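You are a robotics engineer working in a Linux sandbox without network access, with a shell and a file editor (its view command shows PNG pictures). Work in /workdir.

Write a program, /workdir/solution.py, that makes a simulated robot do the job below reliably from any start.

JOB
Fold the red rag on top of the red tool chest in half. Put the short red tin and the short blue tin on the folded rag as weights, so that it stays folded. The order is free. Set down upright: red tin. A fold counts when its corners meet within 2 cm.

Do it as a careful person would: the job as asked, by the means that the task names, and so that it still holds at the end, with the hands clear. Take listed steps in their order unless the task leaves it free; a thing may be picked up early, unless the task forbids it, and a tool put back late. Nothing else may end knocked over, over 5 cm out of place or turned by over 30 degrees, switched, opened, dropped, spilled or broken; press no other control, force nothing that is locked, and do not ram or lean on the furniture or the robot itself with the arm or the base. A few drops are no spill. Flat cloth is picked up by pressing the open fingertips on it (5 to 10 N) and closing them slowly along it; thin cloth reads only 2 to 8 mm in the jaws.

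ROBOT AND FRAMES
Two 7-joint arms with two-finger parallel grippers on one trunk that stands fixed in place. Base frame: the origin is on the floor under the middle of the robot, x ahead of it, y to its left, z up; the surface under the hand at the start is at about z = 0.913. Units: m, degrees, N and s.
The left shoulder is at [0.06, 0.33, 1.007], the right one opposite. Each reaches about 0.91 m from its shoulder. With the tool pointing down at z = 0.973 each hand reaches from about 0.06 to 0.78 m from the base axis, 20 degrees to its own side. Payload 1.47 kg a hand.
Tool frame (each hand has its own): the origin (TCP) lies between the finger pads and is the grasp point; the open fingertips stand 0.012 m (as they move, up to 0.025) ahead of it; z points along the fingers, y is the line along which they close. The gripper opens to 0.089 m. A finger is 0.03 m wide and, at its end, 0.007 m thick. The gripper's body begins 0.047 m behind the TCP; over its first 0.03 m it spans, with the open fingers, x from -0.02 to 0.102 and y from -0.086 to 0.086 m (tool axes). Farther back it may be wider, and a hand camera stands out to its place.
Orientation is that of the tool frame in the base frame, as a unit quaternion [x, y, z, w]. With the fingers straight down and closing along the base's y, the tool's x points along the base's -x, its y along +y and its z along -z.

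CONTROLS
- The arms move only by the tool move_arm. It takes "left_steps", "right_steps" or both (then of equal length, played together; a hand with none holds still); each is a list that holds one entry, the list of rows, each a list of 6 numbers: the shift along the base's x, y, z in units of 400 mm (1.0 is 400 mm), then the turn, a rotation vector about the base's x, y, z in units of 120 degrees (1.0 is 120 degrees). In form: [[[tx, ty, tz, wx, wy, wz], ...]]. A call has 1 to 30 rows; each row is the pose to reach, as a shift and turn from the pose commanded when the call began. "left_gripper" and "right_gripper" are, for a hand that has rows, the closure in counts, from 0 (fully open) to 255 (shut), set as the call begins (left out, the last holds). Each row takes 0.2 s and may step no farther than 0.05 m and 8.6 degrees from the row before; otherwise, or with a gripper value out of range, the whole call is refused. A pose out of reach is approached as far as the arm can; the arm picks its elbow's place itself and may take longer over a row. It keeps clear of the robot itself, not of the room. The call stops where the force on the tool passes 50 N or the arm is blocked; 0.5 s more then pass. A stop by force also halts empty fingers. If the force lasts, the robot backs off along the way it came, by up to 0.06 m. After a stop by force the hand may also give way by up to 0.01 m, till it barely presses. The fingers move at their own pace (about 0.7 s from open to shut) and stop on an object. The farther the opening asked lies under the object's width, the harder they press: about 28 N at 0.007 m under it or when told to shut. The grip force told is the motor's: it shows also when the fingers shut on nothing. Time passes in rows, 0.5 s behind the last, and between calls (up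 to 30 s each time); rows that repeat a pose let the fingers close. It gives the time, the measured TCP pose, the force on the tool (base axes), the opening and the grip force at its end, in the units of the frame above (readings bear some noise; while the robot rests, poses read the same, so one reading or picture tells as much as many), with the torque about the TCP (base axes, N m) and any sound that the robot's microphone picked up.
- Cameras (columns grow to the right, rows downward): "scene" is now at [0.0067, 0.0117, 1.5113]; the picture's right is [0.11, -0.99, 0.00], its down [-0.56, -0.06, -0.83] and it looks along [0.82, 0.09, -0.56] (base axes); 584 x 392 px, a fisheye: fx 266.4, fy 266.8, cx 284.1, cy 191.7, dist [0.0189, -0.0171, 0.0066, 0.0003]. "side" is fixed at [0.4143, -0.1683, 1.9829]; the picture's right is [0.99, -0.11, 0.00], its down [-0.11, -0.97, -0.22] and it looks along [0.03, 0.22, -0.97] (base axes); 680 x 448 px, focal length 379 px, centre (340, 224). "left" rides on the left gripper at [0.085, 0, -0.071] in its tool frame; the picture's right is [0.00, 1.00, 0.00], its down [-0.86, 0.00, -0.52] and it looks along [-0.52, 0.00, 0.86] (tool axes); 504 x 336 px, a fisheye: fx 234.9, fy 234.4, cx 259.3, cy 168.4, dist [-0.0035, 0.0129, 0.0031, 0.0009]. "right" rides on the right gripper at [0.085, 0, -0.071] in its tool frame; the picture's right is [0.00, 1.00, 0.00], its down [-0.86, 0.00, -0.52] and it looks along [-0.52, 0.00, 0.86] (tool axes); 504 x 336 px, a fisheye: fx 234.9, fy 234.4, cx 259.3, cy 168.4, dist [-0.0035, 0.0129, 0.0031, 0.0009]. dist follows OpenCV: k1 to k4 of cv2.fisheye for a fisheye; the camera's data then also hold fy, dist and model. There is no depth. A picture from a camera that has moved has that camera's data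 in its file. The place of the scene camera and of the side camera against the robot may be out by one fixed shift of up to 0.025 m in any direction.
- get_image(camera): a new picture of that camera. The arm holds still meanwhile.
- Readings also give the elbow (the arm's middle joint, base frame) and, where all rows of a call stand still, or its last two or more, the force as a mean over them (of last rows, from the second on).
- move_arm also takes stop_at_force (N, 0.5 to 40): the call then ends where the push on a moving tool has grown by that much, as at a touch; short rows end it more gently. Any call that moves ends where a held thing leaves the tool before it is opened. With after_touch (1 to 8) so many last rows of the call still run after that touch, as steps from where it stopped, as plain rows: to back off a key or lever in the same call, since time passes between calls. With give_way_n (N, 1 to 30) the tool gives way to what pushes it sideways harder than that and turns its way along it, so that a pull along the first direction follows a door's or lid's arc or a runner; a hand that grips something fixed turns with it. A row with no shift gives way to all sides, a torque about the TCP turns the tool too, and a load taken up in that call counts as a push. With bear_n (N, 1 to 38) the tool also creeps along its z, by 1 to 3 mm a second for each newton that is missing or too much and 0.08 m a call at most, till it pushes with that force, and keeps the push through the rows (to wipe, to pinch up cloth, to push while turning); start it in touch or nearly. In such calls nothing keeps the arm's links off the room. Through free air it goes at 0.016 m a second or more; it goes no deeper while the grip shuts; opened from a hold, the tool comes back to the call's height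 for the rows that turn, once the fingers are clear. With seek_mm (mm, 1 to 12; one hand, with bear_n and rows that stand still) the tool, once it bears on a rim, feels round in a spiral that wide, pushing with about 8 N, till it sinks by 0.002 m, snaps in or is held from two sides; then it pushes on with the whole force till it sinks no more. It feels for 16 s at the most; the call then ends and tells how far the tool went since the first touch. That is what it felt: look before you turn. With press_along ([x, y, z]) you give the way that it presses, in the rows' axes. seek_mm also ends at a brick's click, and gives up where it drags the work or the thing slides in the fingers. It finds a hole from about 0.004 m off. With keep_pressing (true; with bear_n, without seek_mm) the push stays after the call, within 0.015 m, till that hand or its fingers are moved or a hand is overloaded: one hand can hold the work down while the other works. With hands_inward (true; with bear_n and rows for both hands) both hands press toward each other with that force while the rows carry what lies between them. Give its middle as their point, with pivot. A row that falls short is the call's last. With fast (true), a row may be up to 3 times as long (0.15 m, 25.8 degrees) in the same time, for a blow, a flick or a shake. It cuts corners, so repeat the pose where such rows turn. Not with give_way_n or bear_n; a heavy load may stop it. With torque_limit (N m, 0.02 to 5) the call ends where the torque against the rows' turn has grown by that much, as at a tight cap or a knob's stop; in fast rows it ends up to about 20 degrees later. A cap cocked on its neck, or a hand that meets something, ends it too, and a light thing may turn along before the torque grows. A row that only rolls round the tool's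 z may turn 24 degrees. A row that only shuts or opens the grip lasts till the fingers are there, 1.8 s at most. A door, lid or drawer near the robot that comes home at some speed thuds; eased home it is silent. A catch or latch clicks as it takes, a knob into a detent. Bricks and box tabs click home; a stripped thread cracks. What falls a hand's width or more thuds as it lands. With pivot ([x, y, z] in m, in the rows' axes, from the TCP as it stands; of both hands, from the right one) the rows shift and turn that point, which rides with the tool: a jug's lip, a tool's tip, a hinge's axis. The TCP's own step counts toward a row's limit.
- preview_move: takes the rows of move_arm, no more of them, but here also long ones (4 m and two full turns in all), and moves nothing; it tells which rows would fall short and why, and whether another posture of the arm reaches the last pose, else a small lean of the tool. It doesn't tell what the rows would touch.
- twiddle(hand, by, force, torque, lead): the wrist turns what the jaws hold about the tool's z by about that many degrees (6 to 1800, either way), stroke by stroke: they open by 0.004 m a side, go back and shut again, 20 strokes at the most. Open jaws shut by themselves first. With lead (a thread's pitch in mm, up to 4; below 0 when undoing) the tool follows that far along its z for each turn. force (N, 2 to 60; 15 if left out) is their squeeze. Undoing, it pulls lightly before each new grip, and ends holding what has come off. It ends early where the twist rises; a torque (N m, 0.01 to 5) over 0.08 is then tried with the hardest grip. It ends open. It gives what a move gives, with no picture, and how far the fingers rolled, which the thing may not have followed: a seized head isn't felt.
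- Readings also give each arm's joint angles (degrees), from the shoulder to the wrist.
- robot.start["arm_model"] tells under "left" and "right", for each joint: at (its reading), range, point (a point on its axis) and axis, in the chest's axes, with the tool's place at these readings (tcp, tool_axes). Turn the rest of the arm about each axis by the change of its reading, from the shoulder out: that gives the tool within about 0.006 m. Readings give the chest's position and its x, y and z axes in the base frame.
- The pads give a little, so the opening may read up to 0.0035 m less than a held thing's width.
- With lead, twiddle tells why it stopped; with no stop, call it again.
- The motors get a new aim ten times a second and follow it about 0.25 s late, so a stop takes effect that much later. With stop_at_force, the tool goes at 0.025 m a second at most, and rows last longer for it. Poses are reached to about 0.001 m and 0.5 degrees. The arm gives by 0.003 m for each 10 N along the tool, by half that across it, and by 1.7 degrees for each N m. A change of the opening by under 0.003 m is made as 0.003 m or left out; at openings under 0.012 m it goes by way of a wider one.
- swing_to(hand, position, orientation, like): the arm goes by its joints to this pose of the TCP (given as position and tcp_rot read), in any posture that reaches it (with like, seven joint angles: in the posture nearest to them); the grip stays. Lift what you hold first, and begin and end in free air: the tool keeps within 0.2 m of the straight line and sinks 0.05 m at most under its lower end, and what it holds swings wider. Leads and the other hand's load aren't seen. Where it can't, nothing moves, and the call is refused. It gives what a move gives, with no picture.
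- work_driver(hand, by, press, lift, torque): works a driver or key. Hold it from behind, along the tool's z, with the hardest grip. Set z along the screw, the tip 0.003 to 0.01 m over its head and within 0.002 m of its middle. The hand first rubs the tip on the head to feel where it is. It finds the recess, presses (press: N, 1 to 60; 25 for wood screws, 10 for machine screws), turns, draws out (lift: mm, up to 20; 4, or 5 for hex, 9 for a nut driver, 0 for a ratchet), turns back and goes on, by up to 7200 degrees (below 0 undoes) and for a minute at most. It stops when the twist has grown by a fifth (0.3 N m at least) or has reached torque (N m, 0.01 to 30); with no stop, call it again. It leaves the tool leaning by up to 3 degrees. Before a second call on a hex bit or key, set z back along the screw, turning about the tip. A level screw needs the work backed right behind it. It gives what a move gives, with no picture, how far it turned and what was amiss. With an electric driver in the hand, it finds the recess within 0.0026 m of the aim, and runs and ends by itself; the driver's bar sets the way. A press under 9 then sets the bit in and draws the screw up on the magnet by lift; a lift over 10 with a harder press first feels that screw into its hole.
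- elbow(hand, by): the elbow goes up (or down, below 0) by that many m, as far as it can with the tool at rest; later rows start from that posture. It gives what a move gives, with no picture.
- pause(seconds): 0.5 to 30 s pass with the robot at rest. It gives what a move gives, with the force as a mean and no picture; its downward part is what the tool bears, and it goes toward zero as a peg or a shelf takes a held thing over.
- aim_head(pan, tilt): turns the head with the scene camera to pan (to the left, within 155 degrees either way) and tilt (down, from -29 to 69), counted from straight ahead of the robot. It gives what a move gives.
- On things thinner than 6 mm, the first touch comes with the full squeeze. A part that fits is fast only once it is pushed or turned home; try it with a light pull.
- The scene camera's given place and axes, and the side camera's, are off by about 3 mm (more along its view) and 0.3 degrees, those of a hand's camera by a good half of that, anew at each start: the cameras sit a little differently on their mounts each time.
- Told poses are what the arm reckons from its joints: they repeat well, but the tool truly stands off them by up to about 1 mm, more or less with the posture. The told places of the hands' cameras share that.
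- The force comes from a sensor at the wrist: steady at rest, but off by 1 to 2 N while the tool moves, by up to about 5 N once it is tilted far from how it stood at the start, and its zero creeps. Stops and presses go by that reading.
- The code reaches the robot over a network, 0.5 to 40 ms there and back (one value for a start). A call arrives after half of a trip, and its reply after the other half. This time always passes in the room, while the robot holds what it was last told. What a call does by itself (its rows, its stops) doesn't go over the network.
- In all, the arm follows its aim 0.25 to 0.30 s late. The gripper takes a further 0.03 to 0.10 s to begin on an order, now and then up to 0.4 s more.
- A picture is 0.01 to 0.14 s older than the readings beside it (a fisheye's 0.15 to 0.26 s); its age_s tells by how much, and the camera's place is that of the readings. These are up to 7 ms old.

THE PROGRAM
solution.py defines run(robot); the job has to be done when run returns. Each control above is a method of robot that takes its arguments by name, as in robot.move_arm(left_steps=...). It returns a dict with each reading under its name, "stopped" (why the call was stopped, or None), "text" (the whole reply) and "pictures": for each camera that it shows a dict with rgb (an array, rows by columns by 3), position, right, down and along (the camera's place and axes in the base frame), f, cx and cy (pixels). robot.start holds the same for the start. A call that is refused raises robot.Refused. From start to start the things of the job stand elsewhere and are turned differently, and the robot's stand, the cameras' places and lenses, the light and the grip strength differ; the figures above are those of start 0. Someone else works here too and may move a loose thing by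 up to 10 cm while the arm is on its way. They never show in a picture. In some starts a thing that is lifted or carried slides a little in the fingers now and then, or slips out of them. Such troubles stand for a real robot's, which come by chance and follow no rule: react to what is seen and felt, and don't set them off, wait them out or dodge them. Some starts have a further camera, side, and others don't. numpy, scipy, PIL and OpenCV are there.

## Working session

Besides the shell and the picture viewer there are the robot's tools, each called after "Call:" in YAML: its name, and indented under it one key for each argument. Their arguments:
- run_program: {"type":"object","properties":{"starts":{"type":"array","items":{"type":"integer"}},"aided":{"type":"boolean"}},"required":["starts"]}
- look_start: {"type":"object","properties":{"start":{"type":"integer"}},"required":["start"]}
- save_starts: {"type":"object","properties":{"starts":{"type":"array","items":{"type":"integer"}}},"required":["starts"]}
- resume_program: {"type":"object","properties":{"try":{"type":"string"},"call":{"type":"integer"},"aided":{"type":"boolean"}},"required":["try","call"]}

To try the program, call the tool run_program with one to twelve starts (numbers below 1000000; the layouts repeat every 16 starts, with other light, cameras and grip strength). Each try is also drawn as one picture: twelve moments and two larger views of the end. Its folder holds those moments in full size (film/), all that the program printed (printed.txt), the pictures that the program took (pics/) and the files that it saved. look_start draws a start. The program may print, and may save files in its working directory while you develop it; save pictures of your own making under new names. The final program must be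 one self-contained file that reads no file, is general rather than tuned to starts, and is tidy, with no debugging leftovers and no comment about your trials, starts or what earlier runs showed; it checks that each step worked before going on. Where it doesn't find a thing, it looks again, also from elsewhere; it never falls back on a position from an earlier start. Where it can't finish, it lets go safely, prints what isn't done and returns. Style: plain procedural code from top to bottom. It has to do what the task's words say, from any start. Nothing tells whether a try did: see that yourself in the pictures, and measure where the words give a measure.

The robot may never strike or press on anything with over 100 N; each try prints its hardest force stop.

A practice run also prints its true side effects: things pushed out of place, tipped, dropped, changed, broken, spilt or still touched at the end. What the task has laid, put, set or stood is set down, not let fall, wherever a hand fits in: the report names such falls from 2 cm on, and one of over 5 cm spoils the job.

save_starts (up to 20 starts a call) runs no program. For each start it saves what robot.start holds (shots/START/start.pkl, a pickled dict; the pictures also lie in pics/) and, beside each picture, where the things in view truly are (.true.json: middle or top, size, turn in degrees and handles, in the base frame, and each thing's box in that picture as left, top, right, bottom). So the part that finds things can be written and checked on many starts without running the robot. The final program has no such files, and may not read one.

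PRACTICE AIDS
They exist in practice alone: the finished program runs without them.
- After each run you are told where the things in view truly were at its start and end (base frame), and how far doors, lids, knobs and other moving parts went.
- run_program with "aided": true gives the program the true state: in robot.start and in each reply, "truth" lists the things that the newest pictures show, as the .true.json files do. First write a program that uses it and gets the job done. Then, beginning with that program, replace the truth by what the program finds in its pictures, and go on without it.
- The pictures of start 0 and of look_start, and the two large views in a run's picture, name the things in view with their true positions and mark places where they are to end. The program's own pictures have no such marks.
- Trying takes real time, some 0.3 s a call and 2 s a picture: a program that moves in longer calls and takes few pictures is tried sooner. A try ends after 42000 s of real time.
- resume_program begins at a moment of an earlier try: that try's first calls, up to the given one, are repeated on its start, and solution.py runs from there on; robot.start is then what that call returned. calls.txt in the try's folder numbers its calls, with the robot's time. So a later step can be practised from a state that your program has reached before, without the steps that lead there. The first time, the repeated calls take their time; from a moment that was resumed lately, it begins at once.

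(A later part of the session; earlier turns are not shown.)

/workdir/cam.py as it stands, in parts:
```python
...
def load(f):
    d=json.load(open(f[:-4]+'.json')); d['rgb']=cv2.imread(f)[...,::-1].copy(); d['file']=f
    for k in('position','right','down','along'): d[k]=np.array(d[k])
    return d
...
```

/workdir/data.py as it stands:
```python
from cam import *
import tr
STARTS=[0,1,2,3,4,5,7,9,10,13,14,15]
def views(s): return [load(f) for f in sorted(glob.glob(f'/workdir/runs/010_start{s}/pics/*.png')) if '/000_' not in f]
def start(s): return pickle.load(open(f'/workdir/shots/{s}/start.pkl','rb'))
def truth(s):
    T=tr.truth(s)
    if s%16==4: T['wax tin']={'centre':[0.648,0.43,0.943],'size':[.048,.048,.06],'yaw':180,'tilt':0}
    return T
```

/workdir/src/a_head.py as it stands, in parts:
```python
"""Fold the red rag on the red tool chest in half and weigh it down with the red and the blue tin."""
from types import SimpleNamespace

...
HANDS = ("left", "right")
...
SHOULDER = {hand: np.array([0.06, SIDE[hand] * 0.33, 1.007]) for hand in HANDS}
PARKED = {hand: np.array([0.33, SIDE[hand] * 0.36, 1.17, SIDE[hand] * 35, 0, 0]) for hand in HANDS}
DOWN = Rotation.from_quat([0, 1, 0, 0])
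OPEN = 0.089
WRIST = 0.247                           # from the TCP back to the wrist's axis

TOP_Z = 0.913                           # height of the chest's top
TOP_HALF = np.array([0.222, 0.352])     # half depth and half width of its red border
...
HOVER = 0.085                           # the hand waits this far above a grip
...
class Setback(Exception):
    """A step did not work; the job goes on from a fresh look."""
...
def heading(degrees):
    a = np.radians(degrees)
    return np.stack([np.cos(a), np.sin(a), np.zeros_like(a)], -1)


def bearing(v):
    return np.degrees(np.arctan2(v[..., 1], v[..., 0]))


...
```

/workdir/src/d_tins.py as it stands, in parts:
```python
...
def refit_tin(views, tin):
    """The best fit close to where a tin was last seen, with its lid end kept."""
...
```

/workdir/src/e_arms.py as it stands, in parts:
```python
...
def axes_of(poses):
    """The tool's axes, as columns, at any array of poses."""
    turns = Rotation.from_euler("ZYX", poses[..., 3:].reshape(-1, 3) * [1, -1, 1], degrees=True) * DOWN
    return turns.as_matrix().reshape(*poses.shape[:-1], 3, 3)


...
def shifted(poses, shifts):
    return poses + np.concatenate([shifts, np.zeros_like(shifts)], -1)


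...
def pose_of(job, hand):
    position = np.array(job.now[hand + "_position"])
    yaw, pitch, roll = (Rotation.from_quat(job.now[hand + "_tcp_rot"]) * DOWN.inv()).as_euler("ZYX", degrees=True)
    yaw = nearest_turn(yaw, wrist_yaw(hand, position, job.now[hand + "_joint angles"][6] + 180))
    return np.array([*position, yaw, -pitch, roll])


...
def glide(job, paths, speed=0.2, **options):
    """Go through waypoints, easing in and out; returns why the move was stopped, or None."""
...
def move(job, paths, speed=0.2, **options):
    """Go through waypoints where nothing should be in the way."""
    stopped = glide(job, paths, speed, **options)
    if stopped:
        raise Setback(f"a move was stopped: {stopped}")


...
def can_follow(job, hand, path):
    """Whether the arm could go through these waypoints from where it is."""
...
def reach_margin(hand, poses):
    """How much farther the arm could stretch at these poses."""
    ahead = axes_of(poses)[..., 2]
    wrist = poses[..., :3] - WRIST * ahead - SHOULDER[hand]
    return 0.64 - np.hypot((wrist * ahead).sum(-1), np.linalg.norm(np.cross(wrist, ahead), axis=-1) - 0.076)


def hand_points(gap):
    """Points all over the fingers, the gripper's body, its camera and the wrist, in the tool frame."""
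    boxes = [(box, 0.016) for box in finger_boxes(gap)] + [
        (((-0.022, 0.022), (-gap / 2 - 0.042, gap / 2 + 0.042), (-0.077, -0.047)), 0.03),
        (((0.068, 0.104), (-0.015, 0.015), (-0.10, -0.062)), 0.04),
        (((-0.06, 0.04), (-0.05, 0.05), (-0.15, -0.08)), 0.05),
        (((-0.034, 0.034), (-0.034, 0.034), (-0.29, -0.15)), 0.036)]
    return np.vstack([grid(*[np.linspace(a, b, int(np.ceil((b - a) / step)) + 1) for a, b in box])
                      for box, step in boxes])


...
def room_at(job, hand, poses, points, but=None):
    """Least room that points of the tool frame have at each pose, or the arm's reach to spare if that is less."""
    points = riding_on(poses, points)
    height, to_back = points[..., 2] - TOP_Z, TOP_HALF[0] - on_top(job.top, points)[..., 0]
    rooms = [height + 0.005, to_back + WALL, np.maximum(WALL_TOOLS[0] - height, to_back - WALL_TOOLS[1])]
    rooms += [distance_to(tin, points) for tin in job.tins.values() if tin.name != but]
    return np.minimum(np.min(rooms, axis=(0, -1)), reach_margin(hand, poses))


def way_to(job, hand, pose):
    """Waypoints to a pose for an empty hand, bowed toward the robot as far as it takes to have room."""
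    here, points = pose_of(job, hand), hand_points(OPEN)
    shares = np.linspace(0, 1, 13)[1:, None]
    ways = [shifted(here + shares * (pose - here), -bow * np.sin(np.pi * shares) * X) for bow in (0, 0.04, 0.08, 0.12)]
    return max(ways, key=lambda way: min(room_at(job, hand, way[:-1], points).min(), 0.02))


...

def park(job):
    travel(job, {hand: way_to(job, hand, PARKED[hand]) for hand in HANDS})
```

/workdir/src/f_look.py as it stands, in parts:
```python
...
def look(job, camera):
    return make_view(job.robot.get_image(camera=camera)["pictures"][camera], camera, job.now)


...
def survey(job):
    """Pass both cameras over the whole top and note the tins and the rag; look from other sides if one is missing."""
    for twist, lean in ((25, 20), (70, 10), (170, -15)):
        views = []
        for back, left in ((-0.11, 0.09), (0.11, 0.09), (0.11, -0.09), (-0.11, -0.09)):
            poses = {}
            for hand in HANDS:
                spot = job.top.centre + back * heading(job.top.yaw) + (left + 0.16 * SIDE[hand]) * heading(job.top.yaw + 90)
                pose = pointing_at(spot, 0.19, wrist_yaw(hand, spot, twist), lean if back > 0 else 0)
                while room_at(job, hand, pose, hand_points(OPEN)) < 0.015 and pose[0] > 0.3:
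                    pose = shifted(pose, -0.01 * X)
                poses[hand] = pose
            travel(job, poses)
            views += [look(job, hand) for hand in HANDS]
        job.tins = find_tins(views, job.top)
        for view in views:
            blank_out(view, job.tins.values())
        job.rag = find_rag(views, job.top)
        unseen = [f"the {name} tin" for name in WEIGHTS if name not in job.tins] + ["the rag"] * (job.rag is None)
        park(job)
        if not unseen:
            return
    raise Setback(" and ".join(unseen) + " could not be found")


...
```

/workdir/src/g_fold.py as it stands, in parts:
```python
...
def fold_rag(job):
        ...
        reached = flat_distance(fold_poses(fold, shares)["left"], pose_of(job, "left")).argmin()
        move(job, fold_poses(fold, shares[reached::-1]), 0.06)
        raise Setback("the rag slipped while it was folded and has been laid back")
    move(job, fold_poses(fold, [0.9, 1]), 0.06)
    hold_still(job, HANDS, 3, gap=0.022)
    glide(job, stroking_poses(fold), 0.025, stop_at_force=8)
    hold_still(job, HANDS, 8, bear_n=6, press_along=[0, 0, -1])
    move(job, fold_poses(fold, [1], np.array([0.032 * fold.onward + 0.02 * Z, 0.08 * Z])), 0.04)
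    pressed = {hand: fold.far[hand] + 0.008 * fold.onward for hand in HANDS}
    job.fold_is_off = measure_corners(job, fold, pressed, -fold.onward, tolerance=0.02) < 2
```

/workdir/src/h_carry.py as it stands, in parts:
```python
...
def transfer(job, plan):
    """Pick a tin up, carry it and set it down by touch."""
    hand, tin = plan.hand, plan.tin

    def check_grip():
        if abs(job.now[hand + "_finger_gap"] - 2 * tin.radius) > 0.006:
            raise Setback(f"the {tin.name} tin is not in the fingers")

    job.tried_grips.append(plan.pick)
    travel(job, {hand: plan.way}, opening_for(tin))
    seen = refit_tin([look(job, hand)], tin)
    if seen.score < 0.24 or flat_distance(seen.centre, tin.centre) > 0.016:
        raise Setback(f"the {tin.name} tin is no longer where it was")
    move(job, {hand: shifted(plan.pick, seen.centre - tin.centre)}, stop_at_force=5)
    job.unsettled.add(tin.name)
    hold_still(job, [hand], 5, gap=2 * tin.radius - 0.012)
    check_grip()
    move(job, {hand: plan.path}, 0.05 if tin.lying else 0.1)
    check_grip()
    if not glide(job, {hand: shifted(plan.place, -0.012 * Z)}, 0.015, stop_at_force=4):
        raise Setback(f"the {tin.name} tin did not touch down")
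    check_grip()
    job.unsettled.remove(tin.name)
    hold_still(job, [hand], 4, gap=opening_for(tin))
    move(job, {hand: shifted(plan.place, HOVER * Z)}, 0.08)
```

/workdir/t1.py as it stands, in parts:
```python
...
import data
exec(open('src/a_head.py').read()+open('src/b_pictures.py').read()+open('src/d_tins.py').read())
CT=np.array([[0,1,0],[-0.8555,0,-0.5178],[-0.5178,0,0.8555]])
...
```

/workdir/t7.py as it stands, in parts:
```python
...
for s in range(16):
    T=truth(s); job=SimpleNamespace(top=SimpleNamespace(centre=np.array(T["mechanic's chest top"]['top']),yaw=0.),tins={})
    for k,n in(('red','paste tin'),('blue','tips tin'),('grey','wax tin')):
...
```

```bash
cd /workdir && cat lib.py; cat el.py; cat dg.sh; cat lg.py; cat tt.py; ls runs | tail -12
```

```text
import time,sys
from data import *
import data
for f in sorted(glob.glob('/workdir/src/*.py')): exec(open(f).read())
CT=np.array([[0,1,0],[-0.8555,0,-0.5178],[-0.5178,0,0.8555]])
def fake(p,gap=0.089):
    cam=p['file'].split('_')[-1][:-4]
    R={h+k:v for h in HANDS for k,v in(('_position',[0,0,9]),('_tcp_rot',[0,1,0,0]),('_finger_gap',gap))}
    if cam in HANDS:
        M=np.array([p['right'],p['down'],p['along']]).T@CT; r=Rotation.from_matrix(M)
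        R[cam+'_tcp_rot']=r.as_quat(); R[cam+'_position']=p['position']-r.apply([0.085,0,-0.071])
    return make_view(p,cam,R)
mm=lambda a:np.round(np.array(a)*1000,1).tolist()
import pickle,sys,numpy as np
L=pickle.load(open(f'runs/{sys.argv[1]}/log.pkl','rb')); h=sys.argv[2]
last=None
for i,(n,k,r) in enumerate(L):
    if h+'_elbow' in r:
        e=np.array(r[h+'_elbow'])
        if last is None or np.abs(e-last).max()>float(sys.argv[3]) or n=='elbow' and k['hand']==h: print(i+1,n[:5],r['time_s'],np.round(r[h+'_position'],2),np.round(e,2),np.round(r[h+'_joint angles']).astype(int),(r['stopped'] or '')[:50]); last=e
for d in "$@"; do echo == $d; grep -v -E "refit|lid |corner|changed by" runs/$d/debug.txt | sed 's/; the commanded.*(.\(left\|right\)./ /; s/stopped in row//; s/sides.*//; s/, approached as far as the arm can//; s/grey[^]]*]//' | cut -c1-170 | head -${N:-16}; done
import pickle,sys
L=pickle.load(open(f'runs/{sys.argv[1]}/log.pkl','rb')); h=sys.argv[2]
for i in range(int(sys.argv[3])-1,int(sys.argv[4])):
    n,k,r=L[i]
    if 'time_s' in r: print(i+1,r['time_s'],{a.replace(h+'_',''):b for a,b in k.items()},r[h+'_position'],r[h+'_force'],r.get(h+'_mean force',''),r[h+'_finger_gap'],r[h+'_grip_force'],(r['stopped'] or '')[:20],[v for a,v in r.items() if 'sound' in a or 'heard' in a])
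import pickle,sys,numpy as np
L=pickle.load(open(f'runs/{sys.argv[1]}/log.pkl','rb')); last={}
for i,(n,k,r) in enumerate(L):
    for t in (r.get('truth') or []) if n=='get_image' else []:
        if 'tin' in t['name']:
            v=t['centre']+[t.get('tilt'),t.get('yaw')]
            if last.get(t['name'])!=v: print(i+1,t['name'],v); last[t['name']]=v
019_start218
019_start219
019_start220
019_start223
020_start211
021_start211
021_start227
021_start243
021_start259
021_start275
021_start291
022_start259
```

```bash
cd /workdir && cat src/b_pictures.py src/c_rag.py src/d_tins.py
```

```text
# ---------------------------------------------------------------- pictures

def project(view, points):
    """Pixels at which the view shows points of the base frame."""
    c = (points - view.position) @ view.axes.T
    across = np.hypot(c[..., 0], c[..., 1]) + 1e-9
    if view.dist is None:
        scale = 1 / np.maximum(c[..., 2], 1e-6)
    else:
        angle = np.arctan2(across, c[..., 2])
        scale = angle * np.polyval([*view.dist[::-1], 1], angle * angle) / across
    return view.centre + view.focal * c[..., :2] * scale[..., None]


def sample(image, pixels, smooth=True):
    """Values of an image at any array of pixels; zero outside of it."""
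    flat = pixels.reshape(-1, 2).astype(np.float32)
    rows = np.pad(flat, ((0, -len(flat) % 1024), (0, 0))).reshape(-1, 1024, 2)
    values = cv2.remap(image, rows, None, cv2.INTER_LINEAR if smooth else cv2.INTER_NEAREST)
    return values.reshape(-1, *image.shape[2:])[:len(flat)].reshape(pixels.shape[:-1] + image.shape[2:])


def tip_reach(gap):
    """How far the fingertips stand ahead of the TCP; they swing forward as they shut."""
    return np.sqrt(0.055 ** 2 - (gap / 2 - 0.009) ** 2) - 0.030


def finger_boxes(gap):
    """Pads and links of both fingers as (x, y, z) spans in the tool frame."""
    g, tip = gap / 2, tip_reach(gap)
    one = [((-0.016, 0.016), (g, g + 0.008), (tip - 0.020, tip)),
           ((-0.016, 0.016), (g, g + 0.014), (tip - 0.040, tip - 0.020)),
           ((-0.016, 0.016), (g, g + 0.034), (tip - 0.066, tip - 0.040))]
    return one + [(x, (-y[1], -y[0]), z) for x, y, z in one]


def make_view(picture, camera, readings):
    """A picture with its geometry, the pixels free of the fingers, its edge field and its redness."""
    rgb = np.asarray(picture["rgb"], np.float32)
    view = SimpleNamespace(
        position=np.array(picture["position"]),
        axes=np.array([picture["right"], picture["down"], picture["along"]]),
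        focal=np.array([picture["f"], picture.get("fy", picture["f"])]),
        centre=np.array([picture["cx"], picture["cy"]]) - 0.5,
        dist=picture["dist"] if picture.get("model") == "fisheye" else None,
        rgb=rgb)

    dark, _ = ndimage.label(cv2.blur(rgb.max(2), (5, 5)) < 14)
    hidden = np.isin(dark, [k for k in dark[[0, 0, -1, -1], [0, -1, 0, -1]] if k]).astype(np.uint8)
    for hand in HANDS:
        turn = Rotation.from_quat(readings[hand + "_tcp_rot"])
        body = ((-0.04, 0.04), (-0.07, 0.07), (-0.09, -0.066)) if hand == camera else \
               ((-0.04, 0.11), (-0.05, 0.05), (-0.25, -0.047))
        for box in finger_boxes(readings[hand + "_finger_gap"]) + [body]:
            points = turn.apply(grid(*[np.linspace(*span, 5) for span in box])) + readings[hand + "_position"]
            points = points[unit(points - view.position) @ view.axes[2] > 0.1]
            if len(points):
                cv2.fillConvexPoly(hidden, cv2.convexHull(project(view, points).round().astype(np.int32)), 1)
    view.free = cv2.erode(1 - hidden, np.ones((9, 9), np.uint8), borderValue=0).astype(np.float32)

    # Edge field: the direction of the gradient, doubled, with a length that saturates above the grain.
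    log = np.log(rgb + 20)
    layers = [(log.mean(2), 1.0, 1.0), (log[..., 2] - log[..., 1], 1.6, 3.0), (log[..., 0] - log[..., 1], 1.6, 1.5)]
    gx, gy = (np.stack([gain * ndimage.gaussian_filter(layer, blur, order=order) for layer, blur, gain in layers])
              for order in ((0, 1), (1, 0)))
    power = (gx * gx + gy * gy).sum(0)
    floor = 3 * np.median(power[view.free > 0]) + 0.3 * ndimage.gaussian_filter(power, 3)
    view.edges = np.dstack([(gx * gx - gy * gy).sum(0) / (power + floor), 2 * (gx * gy).sum(0) / (power + floor),
                            np.ones_like(power)]) * view.free[..., None]

    # Redness: 1 on red things whatever their shade, a half on their outline, 0 on the grey mat.
    excess = ndimage.gaussian_filter(rgb[..., 0] - 1.1 * rgb[..., 1], 0.7)
    view.redness = np.clip(excess / np.maximum(ndimage.maximum_filter(excess, 7), 24), 0, 1)
    return view


def edge_support(view, points, spans):
    """For short pieces of outline: pixels of matching edge along each, and pixels of each that are in sight."""
    pixels = project(view, points)
    du, dv = np.moveaxis(project(view, points + 0.1 * spans) - pixels, -1, 0) * 10
    length = np.hypot(du, dv) + 1e-9
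    field = sample(view.edges, pixels)
    return (field[..., 0] * (dv * dv - du * du) - field[..., 1] * 2 * du * dv) / length, field[..., 2] * length


def climb(score, start, steps, rounds=3):
    """Local maximum of a score that rates many parameter rows at once, on ever finer grids."""
    offsets = grid(*[[0, -s, s] for s in steps])
    best = np.array(start, float)
    for level in range(rounds):
        for _ in range(6):
            trials = best + offsets / 2 ** level
            values = score(trials)
            best = trials[values.argmax()]
            if values.argmax() == 0:
                break
    return best, values.max()
# ---------------------------------------------------------------- finding the chest and the rag

def redness_at(views, points):
    """Redness at points, near views counting most; NaN where no view shows them."""
    total, weight = np.zeros((2, *points.shape[:-1]))
    for view in views:
        pixels = project(view, points)
        share = sample(view.free, pixels) / np.linalg.norm(points - view.position, axis=-1) ** 6
        total += share * sample(view.redness, pixels)
        weight += share
    return total / np.where(weight > 0, weight, np.nan)


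def patch(centre, yaw, half, step):
    """Level lattice of points round a centre."""
    a, b = (np.arange(-h, h, step) for h in half)
    return centre + a[:, None, None] * heading(yaw) + b[:, None] * heading(yaw + 90)


def find_top(views):
    """Centre and turn of the chest's top, from the red border round its grey mat."""
    step = 0.003
    points = patch(np.array([0.55, 0, TOP_Z]), 0, (0.5, 0.85), step)
    redness = np.nan_to_num(redness_at(views, points)).astype(np.float32)
    offsets = patch(np.zeros(3), 0, TOP_HALF + 0.11, step)
    best = None
    for yaw in np.arange(-20, 20.1, 1):
        outside = np.maximum(np.abs(offsets @ heading(yaw)) - TOP_HALF[0],
                             np.abs(offsets @ heading(yaw + 90)) - TOP_HALF[1])
        border, mat = np.abs(outside) < 0.003, np.abs(outside + 0.012) < 0.005
        match = cv2.matchTemplate(redness, np.float32(border / border.sum() - mat / mat.sum()), cv2.TM_CCORR)
        if best is None or match.max() > best.score:
            corner = points[np.unravel_index(match.argmax(), match.shape)]
            best = SimpleNamespace(centre=corner - offsets[0, 0], yaw=yaw, score=match.max())
    return best if best.score > 0.2 else None


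def on_top(top, points):
    """Coordinates on the chest's top: toward its back, toward its left."""
    return (points - top.centre) @ heading(np.array([top.yaw, top.yaw + 90])).T


def red_outline(views, centre, yaw, half, step):
    """The edge points in sight and the area of the largest broad red patch in a level rectangle."""
    points = patch(centre, yaw, half, step)
    redness = redness_at(views, points)
    disc = cv2.getStructuringElement(cv2.MORPH_ELLIPSE, (2 * round(0.005 / step) + 1,) * 2)
    red = cv2.morphologyEx(np.uint8(redness > 0.5), cv2.MORPH_OPEN, disc)
    contours, _ = cv2.findContours(red, cv2.RETR_EXTERNAL, cv2.CHAIN_APPROX_NONE)
    if not contours:
        return np.zeros((0, 3)), 0
    contour = max(contours, key=cv2.contourArea)
    columns, rows = contour[:, 0].T
    unseen = ndimage.binary_dilation(np.isnan(redness), iterations=2, border_value=1)
    return points[rows, columns][~unseen[rows, columns]], cv2.contourArea(contour) * step ** 2


def find_rag(views, top):
    """The four corners of the rag's outline, anticlockwise, and its area."""
    outline, area = red_outline(views, top.centre + CLOTH * Z, top.yaw, TOP_HALF - 0.003, 0.001)
    if area < 0.02 or len(outline) < 100:
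        return None
    yaw = cv2.minAreaRect(np.float32(outline[:, :2] * 1000))[2]
    corners = outline[(outline @ heading(yaw + 45 + 90 * np.arange(4)).T).argmax(0)]
    return SimpleNamespace(corners=corners, area=area)


def sharpen_corner(view, guess, sides):
    """A corner of the rag from close by, where lines fitted to its two edges cross; sides point along these."""
    outline, _ = red_outline([view], guess, 0, (0.055, 0.055), 0.0005)
    if len(outline) < 40:
        return None
    local = (outline - guess) @ np.transpose(sides)
    corner = local[local.sum(1).argmin()]
    for _ in range(2):
        lines = []
        for k in (0, 1):
            along, across = (local - corner)[:, k], (local - corner)[:, 1 - k]
            near = (along > 0.005) & (along < 0.03) & (np.abs(across) < 0.5 * along)
            if near.sum() < 16:
                return None
            lines.append(np.polyfit(along[near], across[near], 1))
        corner = corner + np.linalg.solve([[-lines[0][0], 1], [1, -lines[1][0]]], [lines[0][1], lines[1][1]])
    return guess + corner @ sides
# ---------------------------------------------------------------- finding the tins

def outline_score(views, centres, axes, radius, height, pieces=32):
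    """How well the outlines of cylinders lie on edges of the views: 0 by chance, up to 1."""
    first = unit(np.cross(axes, np.where(np.abs(axes[:, 2:]) > 0.9, X, Z)))
    second = np.cross(axes, first)
    angles = np.arange(pieces)[:, None] * 2 * np.pi / pieces
    radial = first[:, None] * np.cos(angles) + second[:, None] * np.sin(angles)
    around = np.cross(axes[:, None], radial) * 2 * np.pi * radius / pieces
    levels = (np.arange(pieces // 4)[:, None] + 0.5) / (pieces // 4) - 0.5
    support, seen = np.zeros((2, len(centres)))
    for view in views:
        eye = view.position - centres
        along = (eye * axes).sum(1, keepdims=True)
        facing = (radial * eye[:, None]).sum(2) > radius
        parts = [((centres + end * height / 2 * axes)[:, None] + radius * radial, around,
                  facing | (end * along > height / 2)) for end in (1, -1)]
        out = eye - along * axes
        cosine = radius / np.maximum(np.linalg.norm(out, axis=1, keepdims=True), radius)
        for flank in (1, -1):
            normal = unit(out) * cosine + flank * np.cross(axes, unit(out)) * np.sqrt(1 - cosine ** 2)
            parts.append(((centres + radius * normal)[:, None] + height * levels * axes[:, None],
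                          axes[:, None] * height / len(levels), cosine < 1))
        for points, spans, shown in parts:
            matching, length = edge_support(view, points, spans)
            support += (matching * shown).sum(1)
            seen += (length * shown).sum(1)
    return support / (seen + 60)


def fit_tins(views, name, guesses, count):
    """The best few fits of a tin, from guesses (x, y) for standing or (x, y, turn) for lying."""
    radius, height = TIN_SIZE[name]
    lying = guesses.shape[1] == 3
    rest = TOP_Z + (radius if lying else height / 2)

    def axes(rows):
        return heading(rows[:, 3]) if lying else np.tile(Z, (len(rows), 1))

    def score(rows, pieces=32):
        return outline_score(views, rows[:, :3], axes(rows), radius, height, pieces) - ((rows[:, 2] - rest) / 0.03) ** 2

    rows = np.insert(guesses, 2, rest, axis=1)
    coarse = np.concatenate([score(part, 16) for part in np.array_split(rows, len(rows) // 2000 + 1)])
    fits = []
    for _ in range(count):
        seed = rows[coarse.argmax()]
        coarse[flat_distance(rows[:, :3], seed[:3]) < 0.008] = -1
        best, value = climb(score, seed, [0.002, 0.002, 0.002, 5][:len(seed)])
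        fits.append(SimpleNamespace(name=name, radius=radius, height=height, lying=lying, score=value,
                                    centre=np.array([*best[:2], rest]), axis=axes(best[None])[0]))
    return sorted(fits, key=lambda tin: -tin.score)


def tin_surface(tin, levels, pieces):
    """Points and normals on a tin's side, level by level from its foot to its lid."""
    first = unit(np.cross(tin.axis, Z if tin.lying else X))
    angles = np.arange(pieces)[:, None] * 2 * np.pi / pieces
    normals = first * np.cos(angles) + np.cross(tin.axis, first) * np.sin(angles)
    heights = np.linspace(-0.5, 0.5, levels)[:, None, None] * tin.height
    return tin.centre + heights * tin.axis + tin.radius * normals, normals


def unroll(view, tin):
    """Colours of a tin's side, and how squarely the view shows each point."""
    points, normals = tin_surface(tin, 71, 120)
    pixels = project(view, points)
    facing = (unit(view.position - points) * normals).sum(-1)
    return sample(view.rgb, pixels) + 5, np.clip(facing - 0.25, 0, 1) * sample(view.free, pixels)


def label_share(views, tin):
    """Share of a tin's side, as far as it is in sight, that has the colour by which it is named."""
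    rgb, weight = (np.array(part)[:, 10:-10] for part in zip(*[unroll(view, tin) for view in views]))
    r, g, b = np.moveaxis(rgb, -1, 0)
    red, blue = r > 1.6 * g, (b > 1.2 * r) & (b > 1.08 * g)
    return (weight * {"red": red, "blue": blue, "grey": 0.15 * ~(red | blue)}[tin.name]).sum() / (weight.sum() + 1e-9)


def lid_evidence(view, tin):
    """Above 0 where the red label reads the right way up along the tin's axis, below 0 where upside down."""
    rgb, weight = unroll(view, tin)
    if weight.sum() < 100:
        return 0
    weight /= weight.sum()
    paleness = np.clip(rgb[..., 1] / rgb[..., 0], 0, 1)
    paleness -= (weight * paleness).sum()
    heights, angles = np.linspace(-0.5, 0.5, 71)[:, None], np.abs(np.arange(-180, 180, 3))
    label = np.ones_like(weight)
    for low, high, half_angle, value in RED_LABEL:
        label[(heights > low) & (heights < high) & (angles < half_angle)] = value
    label = ndimage.gaussian_filter(label, 1.2)

    def best_match(pattern):
        trials = np.array([np.roll(pattern, shift, (0, 1)) for shift in grid(range(-5, 6), range(120))])
        trials -= (weight * trials).sum((1, 2), keepdims=True)
        spread = np.sqrt((weight * trials ** 2).sum((1, 2)) * (weight * paleness ** 2).sum())
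        return ((weight * trials * paleness).sum((1, 2)) / (spread + 0.01)).max()

    return best_match(label) - best_match(label[::-1])


def refit_tin(views, tin):
    """The best fit close to where a tin was last seen, with its lid end kept."""
    near = np.arange(-0.012, 0.0121, 0.003)
    turns = [bearing(tin.axis) + np.array([-10, 0, 10])] if tin.lying else []
    fit = fit_tins(views, tin.name, grid(tin.centre[0] + near, tin.centre[1] + near, *turns), 2)[0]
    fit.axis = fit.axis * np.sign(fit.axis @ tin.axis)
    return fit


def find_tins(views, top):
    """Search the whole top for the tins: standing first, and lying for a weight that was not found so."""
    standing = patch(top.centre, top.yaw, TOP_HALF - 0.005, 0.005)[..., :2].reshape(-1, 2)
    lying = np.array([[*spot, turn] for spot in standing for turn in range(90, 270, 15)])
    tins = {}
    for guesses, names, enough in ((standing, TIN_SIZE, 0.37), (lying, WEIGHTS, 0.44)):
        fits = [tin for name in names if name not in tins for tin in fit_tins(views, name, guesses, 6)]
        for tin in fits:
            tin.score += 0.3 * min(label_share(views, tin), 0.3)
        for tin in sorted(fits, key=lambda tin: -tin.score):
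            apart = all(flat_distance(tin.centre, other.centre) > 0.045 for other in tins.values())
            if tin.name not in tins and apart and tin.score > enough:
                tins[tin.name] = tin
    return tins


def blank_out(view, tins):
    """Take the tins out of what the view shows of the top."""
    for tin in tins:
        points = tin_surface(tin, 2, 24)[0].reshape(-1, 3)
        if unit(tin.centre - view.position) @ view.axes[2] > 0.2:
            pixels = project(view, tin.centre + 1.12 * (points - tin.centre))
            cv2.fillConvexPoly(view.free, cv2.convexHull(pixels.round().astype(np.int32)), 0)
```

```bash
cd /workdir && cat > t9.py <<'E'
exec(open("lib.py").read())
import pickle
def bend(hand,poses):
    ahead=axes_of(poses)[...,2]
    w=poses[...,:3]-WRIST*ahead-SHOULDER[hand]
    d=np.linalg.norm(w,axis=-1)
    el=np.degrees(np.arcsin(w[...,2]/d)-np.arccos(np.clip((.3512**2+d*d-.2977**2)/(2*.3512*d),-1,1)))-12.75
    f=heading(bearing(w))*np.cos(np.radians(el))[...,None]+Z*np.sin(np.radians(el))[...,None]
    return np.degrees(np.arccos((f*ahead).sum(-1)))
for run in sorted(glob.glob('runs/021_*')):
    L=pickle.load(open(run+'/log.pkl','rb')); print(run); last=None
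    for i,(n,k,r) in enumerate(L):
        if 'left_elbow' not in r: continue
        job=SimpleNamespace(now=r)
        for h in HANDS:
            p=pose_of(job,h); b=bend(h,p); J=np.round(r[h+'_joint angles']).astype(int)
            if abs(p[4])>45 and (last is None or np.abs(J-last).max()>10):
                print(' ',i+1,h,np.round(p[:3],2),np.round(p[3:]),round(float(b)),J); last=J
E
python3 t9.py | head -90
```

```text
runs/021_start211
  162 left [0.42 0.18 1.03] [210. -65.   0.] 72 [-28 -78  70 156  22  32  51]
  163 left [0.42 0.18 1.03] [211. -65.   0.] 72 [ 32 -29  18 150 -67  62 115]
  165 left [0.42 0.19 0.95] [211. -65.   0.] 67 [ 29 -18  21 155 -76  60 132]
runs/021_start227
  164 right [0.48 0.22 1.04] [-195.  -65.   -0.] 86 [-66 -77  89  79  21  56  67]
  165 right [0.48 0.22 1.04] [-195.  -65.    0.] 87 [-100  -37  164   75  -59   72  105]
  167 right [0.47 0.22 0.95] [-195.  -65.    0.] 80 [-89 -46 148  80 -50  61 110]
runs/021_start243
  163 left [0.46 0.2  1.04] [200. -65.   0.] 58 [-37 -82  76 156  60  24  16]
  164 left [0.46 0.2  1.04] [201. -65.   1.] 58 [ -3 -40  34 156 -66  29 105]
  166 left [0.46 0.2  0.95] [200. -65.   0.] 58 [-15 -32  49 158 -85  28 132]
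runs/021_start259
  158 left [ 0.58 -0.03  1.02] [161. -65.   0.] 24 [  29    8    5  116 -120   16  127]
  159 left [ 0.58 -0.03  0.97] [161. -65.  -0.] 29 [  28   12    7  117 -130   20  138]
  161 left [ 0.58 -0.03  1.06] [161. -65.   0.] 22 [  28    5    5  115 -109   13  115]
runs/021_start275
  134 left [0.42 0.18 1.03] [211. -65.  -0.] 73 [-28 -77  70 155  19  33  55]
  135 left [0.42 0.18 1.04] [211. -65.   0.] 73 [ 23 -29  25 150 -64  60 114]
  137 left [0.43 0.19 0.95] [211. -65.  -0.] 68 [ 19 -18  29 154 -73  58 131]
runs/021_start291
  203 left [0.53 0.19 1.03] [283. -65.   0.] 130 [-105  -81   82   68   17  112   88]
  204 left [0.53 0.19 1.04] [283. -65.   0.] 130 [-123  -44  146   66  -29  116  121]
```

```bash
cd /workdir && python3 el.py 021_start259 left 0.01 | sed -n '/^1[4-7][0-9] /p'; N=40 sh dg.sh 021_start259 021_start227 021_start243 021_start291; python3 - <<'E'
import pickle
s=pickle.load(open('/workdir/shots/0/start.pkl','rb'))
for h in ('left','right'): print(h,[j['range'] for j in s['arm_model'][h]['joints']] if 'joints' in s['arm_model'][h] else s['arm_model'][h])
E
```

```text
141 move_ 296.1 [0.54 0.17 1.03] [0.11 0.3  1.3 ] [ 21   1  12 111 -38  69 -80] 
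144 move_ 299.6 [0.58 0.15 1.03] [0.24 0.23 1.22] [ 26  34   8  64 -31 105 -52] 
147 move_ 305.3 [0.59 0.23 1.04] [0.21 0.31 1.26] [ 12  20 -10  78  16  90  54] 
149 move_ 310.1 [0.45 0.3  1.11] [0.05 0.34 1.3 ] [ 12 -12  -4 105  -6  92 -45] 
150 move_ 313.8 [0.33 0.36 1.17] [-0.06  0.41  1.27] [  28  -39  -19  114  -12  103 -135] 
152 move_ 319.4 [0.46 0.29 1.1 ] [0.09 0.33 1.3 ] [ 6 -4  1 97 -2 99 -8] 
153 move_ 324.0 [0.57 0.23 1.04] [0.13 0.33 1.3 ] [  5   3  -4 106  27  68  94] 
155 move_ 328.2 [0.57 0.24 0.95] [0.14 0.33 1.29] [  5   6  -4 115  30  56  87] 
157 move_ 334.7 [0.58 0.11 1.01] [0.16 0.28 1.28] [ 24  13   6  97 -18  68  82] 
158 move_ 338.9 [ 0.58 -0.03  1.02] [0.14 0.28 1.29] [  29    8    5  116 -120   16  127] 
159 move_ 343.1 [ 0.58 -0.03  0.97] [0.15 0.27 1.28] [  28   12    7  117 -130   20  138] stopped in row 19 (left hand): the force on the to
161 move_ 347.2 [ 0.58 -0.03  1.06] [0.13 0.29 1.3 ] [  28    5    5  115 -109   13  115] 
162 move_ 351.1 [0.49 0.14 1.08] [0.22 0.28 1.25] [  25   25  -28   74 -137  -86   84] 
163 move_ 354.9 [0.41 0.3  1.1 ] [0.14 0.31 1.29] [  46    6  -46   89 -176  -86   20] 
166 move_ 357.4 [0.57 0.28 1.09] [0.23 0.25 1.24] [  37   31  -49   62 -163  -77   18] 
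169 move_ 360.0 [0.56 0.12 1.09] [0.25 0.2  1.2 ] [  43   42  -44   41 -158  -85   19] 
172 move_ 362.5 [0.41 0.12 1.1 ] [0.16 0.22 1.27] [  60   21  -43   72 -166  -91   13] 
175 move_ 372.7 [0.34 0.34 1.16] [0.08 0.31 1.3 ] [ 137    8 -145   92 -175  -95   24] 
== 021_start259
17 survey blue 0.59 [-1, -1]  red~ 0.67 [1, 0] 
33 folded False fold L[1, -3, 10] R[0, 0, 10] top 0.927
46 survey blue 0.59 [-1, -1]  red~ 0.65 [0, 0] 
54 transfer blue left [0.687, 0.133, 0.954, 117.307, -25.0] [0.616, -0.116, 0.958, 116.184, -25.0] merit 0.027 lift 74
59 stop  16 (left hand): the held thing left the tool , [0.6413, -0.0267, 1.0008], [-0.3, -0.2, 0.5], 0.0461)
76 survey blue 0.65 [-1, 0]  red~ 0.68 [1, 0] 
84 transfer blue right [0.643, 0.033, 0.955, 6.855, 15.0] [0.616, -0.119, 0.959, 5.719, 15.0] merit 0.038 lift 48
105 survey blue 0.75 [0, -1]  red~ 0.68 [1, 0] 
113 transfer red left [0.667, 0.196, 0.955, 23.75, 15.0] [0.485, 0.214, 0.955, 210.0, 15.0] merit 0.037 lift 44
118 stop  17 (left hand): the held thing left the tool , [0.5884, 0.2027, 0.9988], [-0.2, 0.1, 0.3], 0.056)
136 survey blue 0.75 [0, -2]  red~ 0.65 [-2, -1] 
151 transfer red left [0.572, 0.23, 0.954, 282.5, 25.0] [0.582, -0.027, 0.971, 160.806, -65.0] merit 0.032 lift 61
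175 stop left hand out of reach ('left', [0.3378, 0.3368, 1.1614], [0.0, -0.2, -0.5], 0.0887) ('right', [0.3339, -0.3529, 1.1667], [-0.3, -0.3, -0.2], 0.0887)
192 stop left hand out of reach ('left', [0.3366, 0.3384, 1.1627], [-0.2, -0.2, -0.4], 0.0887) ('right', [0.3333, -0.3527, 1.1668], [-0.3, 0.1, 0.3], 0.0887)
209 stop left hand out of reach ('left', [0.3374, 0.3374, 1.162], [0.1, -0.3, -0.4], 0.0887) ('right', [0.3339, -0.3531, 1.1672], [-0.5, 0.0, 0.4], 0.0887)
226 stop left hand out of reach ('left', [0.3377, 0.3377, 1.1622], [-0.4, -0.3, -0.4], 0.0887) ('right', [0.3342, -0.3525, 1.1662], [-0.1, -0.2, 0.9], 0.0887)
243 stop left hand out of reach ('left', [0.3371, 0.3384, 1.1625], [0.1, 0.2, -0.2], 0.0887) ('right', [0.3335, -0.352, 1.1664], [-0.2, -0.3, 0.4], 0.0887)
260 stop left hand out of reach ('left', [0.3367, 0.3398, 1.1633], [-0.1, -0.3, -0.1], 0.0887) ('right', [0.3338, -0.3525, 1.1666], [-0.4, -0.4, 0.1], 0.0887)
277 stop left hand out of reach ('left', [0.3372, 0.3381, 1.1628], [0.5, 0.0, -0.2], 0.0887) ('right', [0.3343, -0.3527, 1.1674], [0.0, -0.4, 0.3], 0.0887)
294 stop left hand out of reach ('left', [0.3377, 0.3376, 1.1626], [0.3, -0.1, -0.5], 0.0887) ('right', [0.3341, -0.3524, 1.1669], [-0.3, 0.2, 0.5], 0.0887)
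311 stop left hand out of reach ('left', [0.3378, 0.3369, 1.1624], [0.3, -0.6, 0.0], 0.0887) ('right', [0.3336, -0.3521, 1.1667], [-0.3, -0.2, 0.5], 0.0887)
328 stop left hand out of reach ('left', [0.3369, 0.3391, 1.1626], [0.4, -0.5, 0.4], 0.0887) ('right', [0.3332, -0.3524, 1.167], [-0.6, 0.5, 0.0], 0.0887)
345 stop left hand out of reach ('left', [0.3367, 0.3371, 1.1626], [0.2, -0.2, -0.2], 0.0887) ('right', [0.3341, -0.3525, 1.1674], [-0.1, 0.0, 0.8], 0.0887)
362 stop left hand out of reach ('left', [0.3375, 0.3373, 1.1623], [0.0, -0.1, 0.1], 0.0887) ('right', [0.3334, -0.3517, 1.1668], [-0.2, 0.2, 0.5], 0.0887)
367 stop left hand out of reach ('left', [0.3342, 0.3487, 1.1637], [0.1, -0.5, -0.2], 0.0887) ('right', [0.3307, -0.3586, 1.169], [0.2, -0.2, 0.8], 0.0887)
367 end fold L[1, -3, 9] R[0, -1, 10] top 0.926
== 021_start227
16 survey  blue 0.59 [0, -1] red~ 0.67 [4, -1] 
32 folded True fold L[5, -6, 13] R[6, -2, 9] top 0.927
45 survey blue 0.59 [0, -1]  red~ 0.65 [3, -1] 
53 transfer blue left [0.688, 0.132, 0.955, 117.374, -20.0] [0.621, -0.108, 0.959, 116.948, -20.0] merit 0.027 lift 59
58 stop  7 (left hand): the held thing left the tool , [0.6771, 0.0911, 0.9994], [0.5, 0.1, -0.1], 0.0461)
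75 survey  blue 0.56 [0, -1] red~ 0.65 [1, -1] 
83 transfer blue left [0.692, 0.138, 0.955, 297.92, 20.0] [0.622, -0.108, 0.959, 296.997, 20.0] merit 0.024 lift 59
106 survey blue 0.71 [1, 0]  red~ 0.71 [2, -1] 
114 transfer red left [0.672, 0.196, 0.955, 21.25, 10.0] [0.455, 0.212, 0.955, 210.0, 10.0] merit 0.037 lift 44
120 stop  12 (left hand): the held thing left the tool , [0.4838, 0.2103, 0.9977], [0.4, 0.6, 0.0], 0.056)
137 survey blue 0.70 [2, 0]  red~ 0.64 [0, -1] 
162 transfer red right [0.475, 0.215, 0.95, -195.0, -65.0] [0.6, -0.022, 0.978, -255.018, 25.0] merit 0.035 lift 72
174 stop right hand out of reach ('left', [0.3474, 0.3469, 1.1553], [-0.3, 0.4, 0.0], 0.0887) ('right', [0.5594, -0.0225, 1.0706], [-0.7, 0.6, 0.0], 0.0887)
179 stop right hand out of reach ('left', [0.3514, 0.3436, 1.1518], [0.3, 0.1, 0.3], 0.0887) ('right', [0.5496, -0.0232, 1.0708], [-0.2, 0.8, -0.1], 0.0887)
198 survey red 0.68 [1, 0] blue 0.63 [2, 0]  
215 end fold L[5, -6, 13] R[6, -2, 9] top 0.927
== 021_start243
15 survey blue 0.58 [1, -1]  red~ 0.61 [3, 0] 
31 folded False fold L[-9, -4, 10] R[7, 0, 9] top 0.927
44 survey blue 0.57 [1, -1]  red~ 0.61 [3, 0] 
52 transfer blue left [0.689, 0.133, 0.954, 117.401, -25.0] [0.619, -0.112, 0.958, 116.532, -25.0] merit 0.027 lift 74
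57 stop  14 (left hand): the held thing left the tool , [0.6526, 0.002, 1.0], [-0.2, 0.2, 0.6], 0.0459)
74 survey blue 0.62 [1, -2]  red~ 0.63 [3, 0] 
82 transfer blue right [0.662, 0.062, 0.955, 7.974, 20.0] [0.618, -0.115, 0.959, 5.979, 20.0] merit 0.038 lift 48
103 survey blue 0.73 [2, -2]  red~ 0.63 [4, 0] 
111 transfer red left [0.67, 0.196, 0.955, 23.75, 15.0] [0.488, 0.214, 0.955, 210.0, 15.0] merit 0.037 lift 44
117 stop  17 (left hand): the held thing left the tool , [0.4877, 0.2136, 0.9984], [-0.6, 0.2, 0.0], 0.0561)
136 survey blue 0.73 [2, -1]  red~ 0.54 [-2, -1] 
161 transfer red left [0.456, 0.197, 0.95, 200.0, -65.0] [0.594, -0.021, 0.978, 251.43, 25.0] merit 0.035 lift 72
186 survey blue 0.61 [2, -2] red 0.60 [1, -2]  
191 end fold L[-6, -3, 11] R[7, 0, 9] top 0.926
== 021_start291
17 survey  blue 0.51 [-1, -2] red~ 0.65 [0, -1] 
33 folded False fold L[2, -6, 9] R[5, -1, 9] top 0.927
46 survey  blue 0.52 [-1, -2] red~ 0.64 [0, -1] 
54 transfer blue left [0.687, 0.132, 0.954, 117.265, -25.0] [0.614, -0.117, 0.958, 116.023, -25.0] merit 0.026 lift 74
59 stop  6 (left hand): the held thing left the tool , [0.6841, 0.1206, 1.0257], [0.5, 0.9, -0.8], 0.0459)
76 survey  blue 0.52 [0, -1] red~ 0.62 [0, -1] 
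84 transfer blue left [0.686, 0.132, 0.955, 297.267, 20.0] [0.615, -0.117, 0.959, 296.059, 20.0] merit 0.026 lift 59
107 survey blue 0.66 [-1, -1]  red~ 0.65 [2, -1] 
115 transfer red left [0.668, 0.195, 0.955, 22.5, 15.0] [0.485, 0.214, 0.955, 210.0, 15.0] merit 0.037 lift 44
120 stop  7 (left hand): the held thing left the tool , [0.6591, 0.1967, 0.9984], [-0.3, -0.3, -0.2], 0.0557)
137 survey blue 0.66 [0, -1]  red~ 0.65 [0, -2] 
151 transfer red left [0.659, 0.196, 0.955, 200.0, -15.0] [0.485, 0.214, 0.955, 30.0, -15.0] merit 0.037 lift 44
157 stop  9 (left hand): the held thing left the tool , [0.5264, 0.2094, 0.9983], [0.2, 0.2, -0.4], 0.0557)
174 survey blue 0.65 [-1, -1]  red~ 0.66 [-1, -1] 
201 transfer red left [0.534, 0.187, 0.95, 282.5, -65.0] [0.588, -0.026, 0.978, 280.811, 25.0] merit 0.035 lift 72
228 survey red 0.66 [-1, -1]  blue 0.51 [-1, -1] 
234 end fold L[1, -6, 9] R[5, -1, 9] top 0.926
left {'at': [69.64, -32.48, -25.78, 97.93, -14.53, 111.36, -137.9], 'range': [[-175.0, 175.0], [-116.0, 118.0], [-175.0, 175.0], [-3.0, 181.0], [-175.0, 175.0], [-95.0, 178.0], [-175.0, 175.0]], 'point': [[0.06, 0.33, 0.0], [0.06, 0.33, 0.0], [0.0053, 0.4775, 0.2472], [0.0405, 0.4481, 0.2726], [0.2702, 0.2667, 0.4666], [0.2702, 0.2667, 0.4666], [0.3265, 0.2159, 0.3695]], 'axis': [[0.0, 0.0, -1.0], [0.9375, 0.3479, 0.0], [0.1868, -0.5035, -0.8436], [0.7165, 0.6573, -0.2336], [-0.6914, 0.6249, -0.3625], [0.6704, 0.742, 0.0003], [0.0011, -0.0015, 1.0]], 'slides': [False, False, False, False, False, False, False], 'tcp': [0.3263, 0.2161, 0.2197], 'tool_axes': [[-1.0, 0.0, 0.0011], [0.0, 1.0, 0.0015], [-0.0011, 0.0015, -1.0]]}
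right {'at': [41.89, -1.63, -1.8, 75.55, -0.07, 106.05, -139.95], 'range': [[-175.0, 175.0], [-116.0, 118.0], [-175.0, 175.0], [-3.0, 181.0], [-175.0, 175.0], [-95.0, 178.0], [-175.0, 175.0]], 'point': [[0.06, -0.33, 0.0], [0.06, -0.33, 0.0], [0.0538, -0.3356, 0.2929], [0.0939, -0.3018, 0.2944], [0.3294, -0.1038, 0.4637], [0.3294, -0.1038, 0.4637], [0.3876, -0.0548, 0.3667]], 'axis': [[0.0, 0.0, 1.0], [-0.6678, 0.7444, 0.0], [-0.0212, -0.019, 0.9996], [-0.644, 0.765, 0.0009], [0.7353, 0.6186, 0.277], [-0.6438, 0.7652, -0.0002], [0.0005, 0.0001, -1.0]], 'slides': [False, False, False, False, False, False, False], 'tcp': [0.3877, -0.0548, 0.2169], 'tool_axes': [[-1.0, -0.0004, -0.0005], [-0.0004, 1.0, 0.0001], [0.0005, 0.0001, -1.0]]}
```

```bash
cd /workdir && cp -r src src_v22 && python3 - <<'E'
import re
def sub(f,a,b):
    s=open(f).read(); assert s.count(a)==1,(f,a); open(f,'w').write(s.replace(a,b))
sub('src/a_head.py','from types import SimpleNamespace','from contextlib import suppress\nfrom types import SimpleNamespace')
sub('src/a_head.py','DOWN = Rot','PARKED_JOINTS = [0, -35, 0, 114, 0, 101, -150]\nDOWN = Rot')
sub('src/a_head.py',"WRIST = 0.247                           # from the TCP back to the wrist's axis\n","WRIST = 0.247                           # from the TCP back to the wrist's axis\nUPPER_ARM, FOREARM = 0.298, 0.351\n")
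sub('src/e_arms.py','def hand_points(gap):','''def wrist_bend(hand, poses):
    """The angle between the tool and the forearm's axis with the elbow up; where it is small the wrist may flip."""
    ahead = axes_of(poses)[..., 2]
    wrist = poses[..., :3] - WRIST * ahead - SHOULDER[hand]
    span = np.linalg.norm(wrist, axis=-1)
    spread = np.arccos(np.clip((FOREARM ** 2 + span ** 2 - UPPER_ARM ** 2) / (2 * FOREARM * span), -1, 1))
    rise = np.arcsin(wrist[..., 2] / span) - spread - np.radians(13)
    cosine = np.cos(rise) * (heading(bearing(wrist)) * ahead).sum(-1) + np.sin(rise) * ahead[..., 2]
    return np.degrees(np.arccos(np.clip(cosine, -1, 1)))


def hand_points(gap):''')
sub('src/e_arms.py','''"""Least room that points of the tool frame have at each pose, or the arm's reach to spare if that is less."""''','''"""Least room that points of the tool frame have at each pose; a stretched arm or a straight wrist lessens it."""''')
sub('src/e_arms.py','''    return np.minimum(np.min(rooms, axis=(0, -1)), reach_margin(hand, poses))
''','''    return np.min([np.min(rooms, axis=(0, -1)), reach_margin(hand, poses), 0.002 * (wrist_bend(hand, poses) - 35)], 0)
''')
s=open('src/e_arms.py').read()
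s=s[:s.index('def park(job):')]+'''def unwind(job, hand):
    """Swing an arm whose joints have wound up into its parked posture, where there is a safe way."""
    if np.abs(np.subtract(job.now[hand + "_joint angles"], PARKED_JOINTS)).max() > 45:
        with suppress(job.robot.Refused):
            job.now.update(job.robot.swing_to(
                hand=hand, position=PARKED[hand][:3].tolist(), like=PARKED_JOINTS,
                orientation=Rotation.from_matrix(axes_of(PARKED[hand])).as_quat().tolist()))


def park(job):
    """Bring both hands back in front of the robot, as far as their joints allow."""
    for _ in range(3):
        stopped = glide(job, {hand: way_to(job, hand, PARKED[hand]) for hand in HANDS}, gap=OPEN)
        if stopped and "out of reach" not in stopped:
            raise Setback(f"the way back was blocked: {stopped}")
        for hand in HANDS:
            unwind(job, hand)
        if not stopped:
            return
'''
open('src/e_arms.py','w').write(s)
sub('src/g_fold.py','0.008 * fold.onward for hand in HANDS}','0.012 * fold.onward for hand in HANDS}')
sub('src/g_fold.py','tolerance=0.02) < 2','tolerance=0.025) < 2')
sub('src/h_carry.py','''    seen = refit_tin([look(job, hand)], tin)
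''','''    if not can_follow(job, hand, [plan.pick, *plan.path, plan.place]):
        raise Setback(f"the arm cannot carry the {tin.name} tin from this posture")
    seen = refit_tin([look(job, hand)], tin)
''')
sub('src/h_carry.py','''    move(job, {hand: shifted(plan.place, HOVER * Z)}, 0.08)
''','''    move(job, {hand: shifted(plan.place, HOVER * Z)}, 0.08)
''')
sub('src/f_look.py','''    for twist, lean in ((25, 20), (70, 10), (170, -15)):
''','''    park(job)
    for twist, lean in ((25, 20), (70, 10), (170, -15)):
''')
sub('t7.py',"yaw=0.),tins={})","yaw=0.),tins={},tried_grips=[],unsettled=set())")
E
python3 t7.py
```

```text
Traceback (most recent call last):
  File "/workdir/t7.py", line 17, in <module>
    try: move_a_tin(job,loose,True)
         ~~~~~~~~~~^^^^^^^^^^^^^^^^
  File "<string>", line 24, in move_a_tin
  File "<string>", line 24, in <genexpr>
  File "<string>", line 94, in plan_transfer
  File "<string>", line 146, in way_to
  File "<string>", line 31, in pose_of
AttributeError: 'types.SimpleNamespace' object has no attribute 'now'
```

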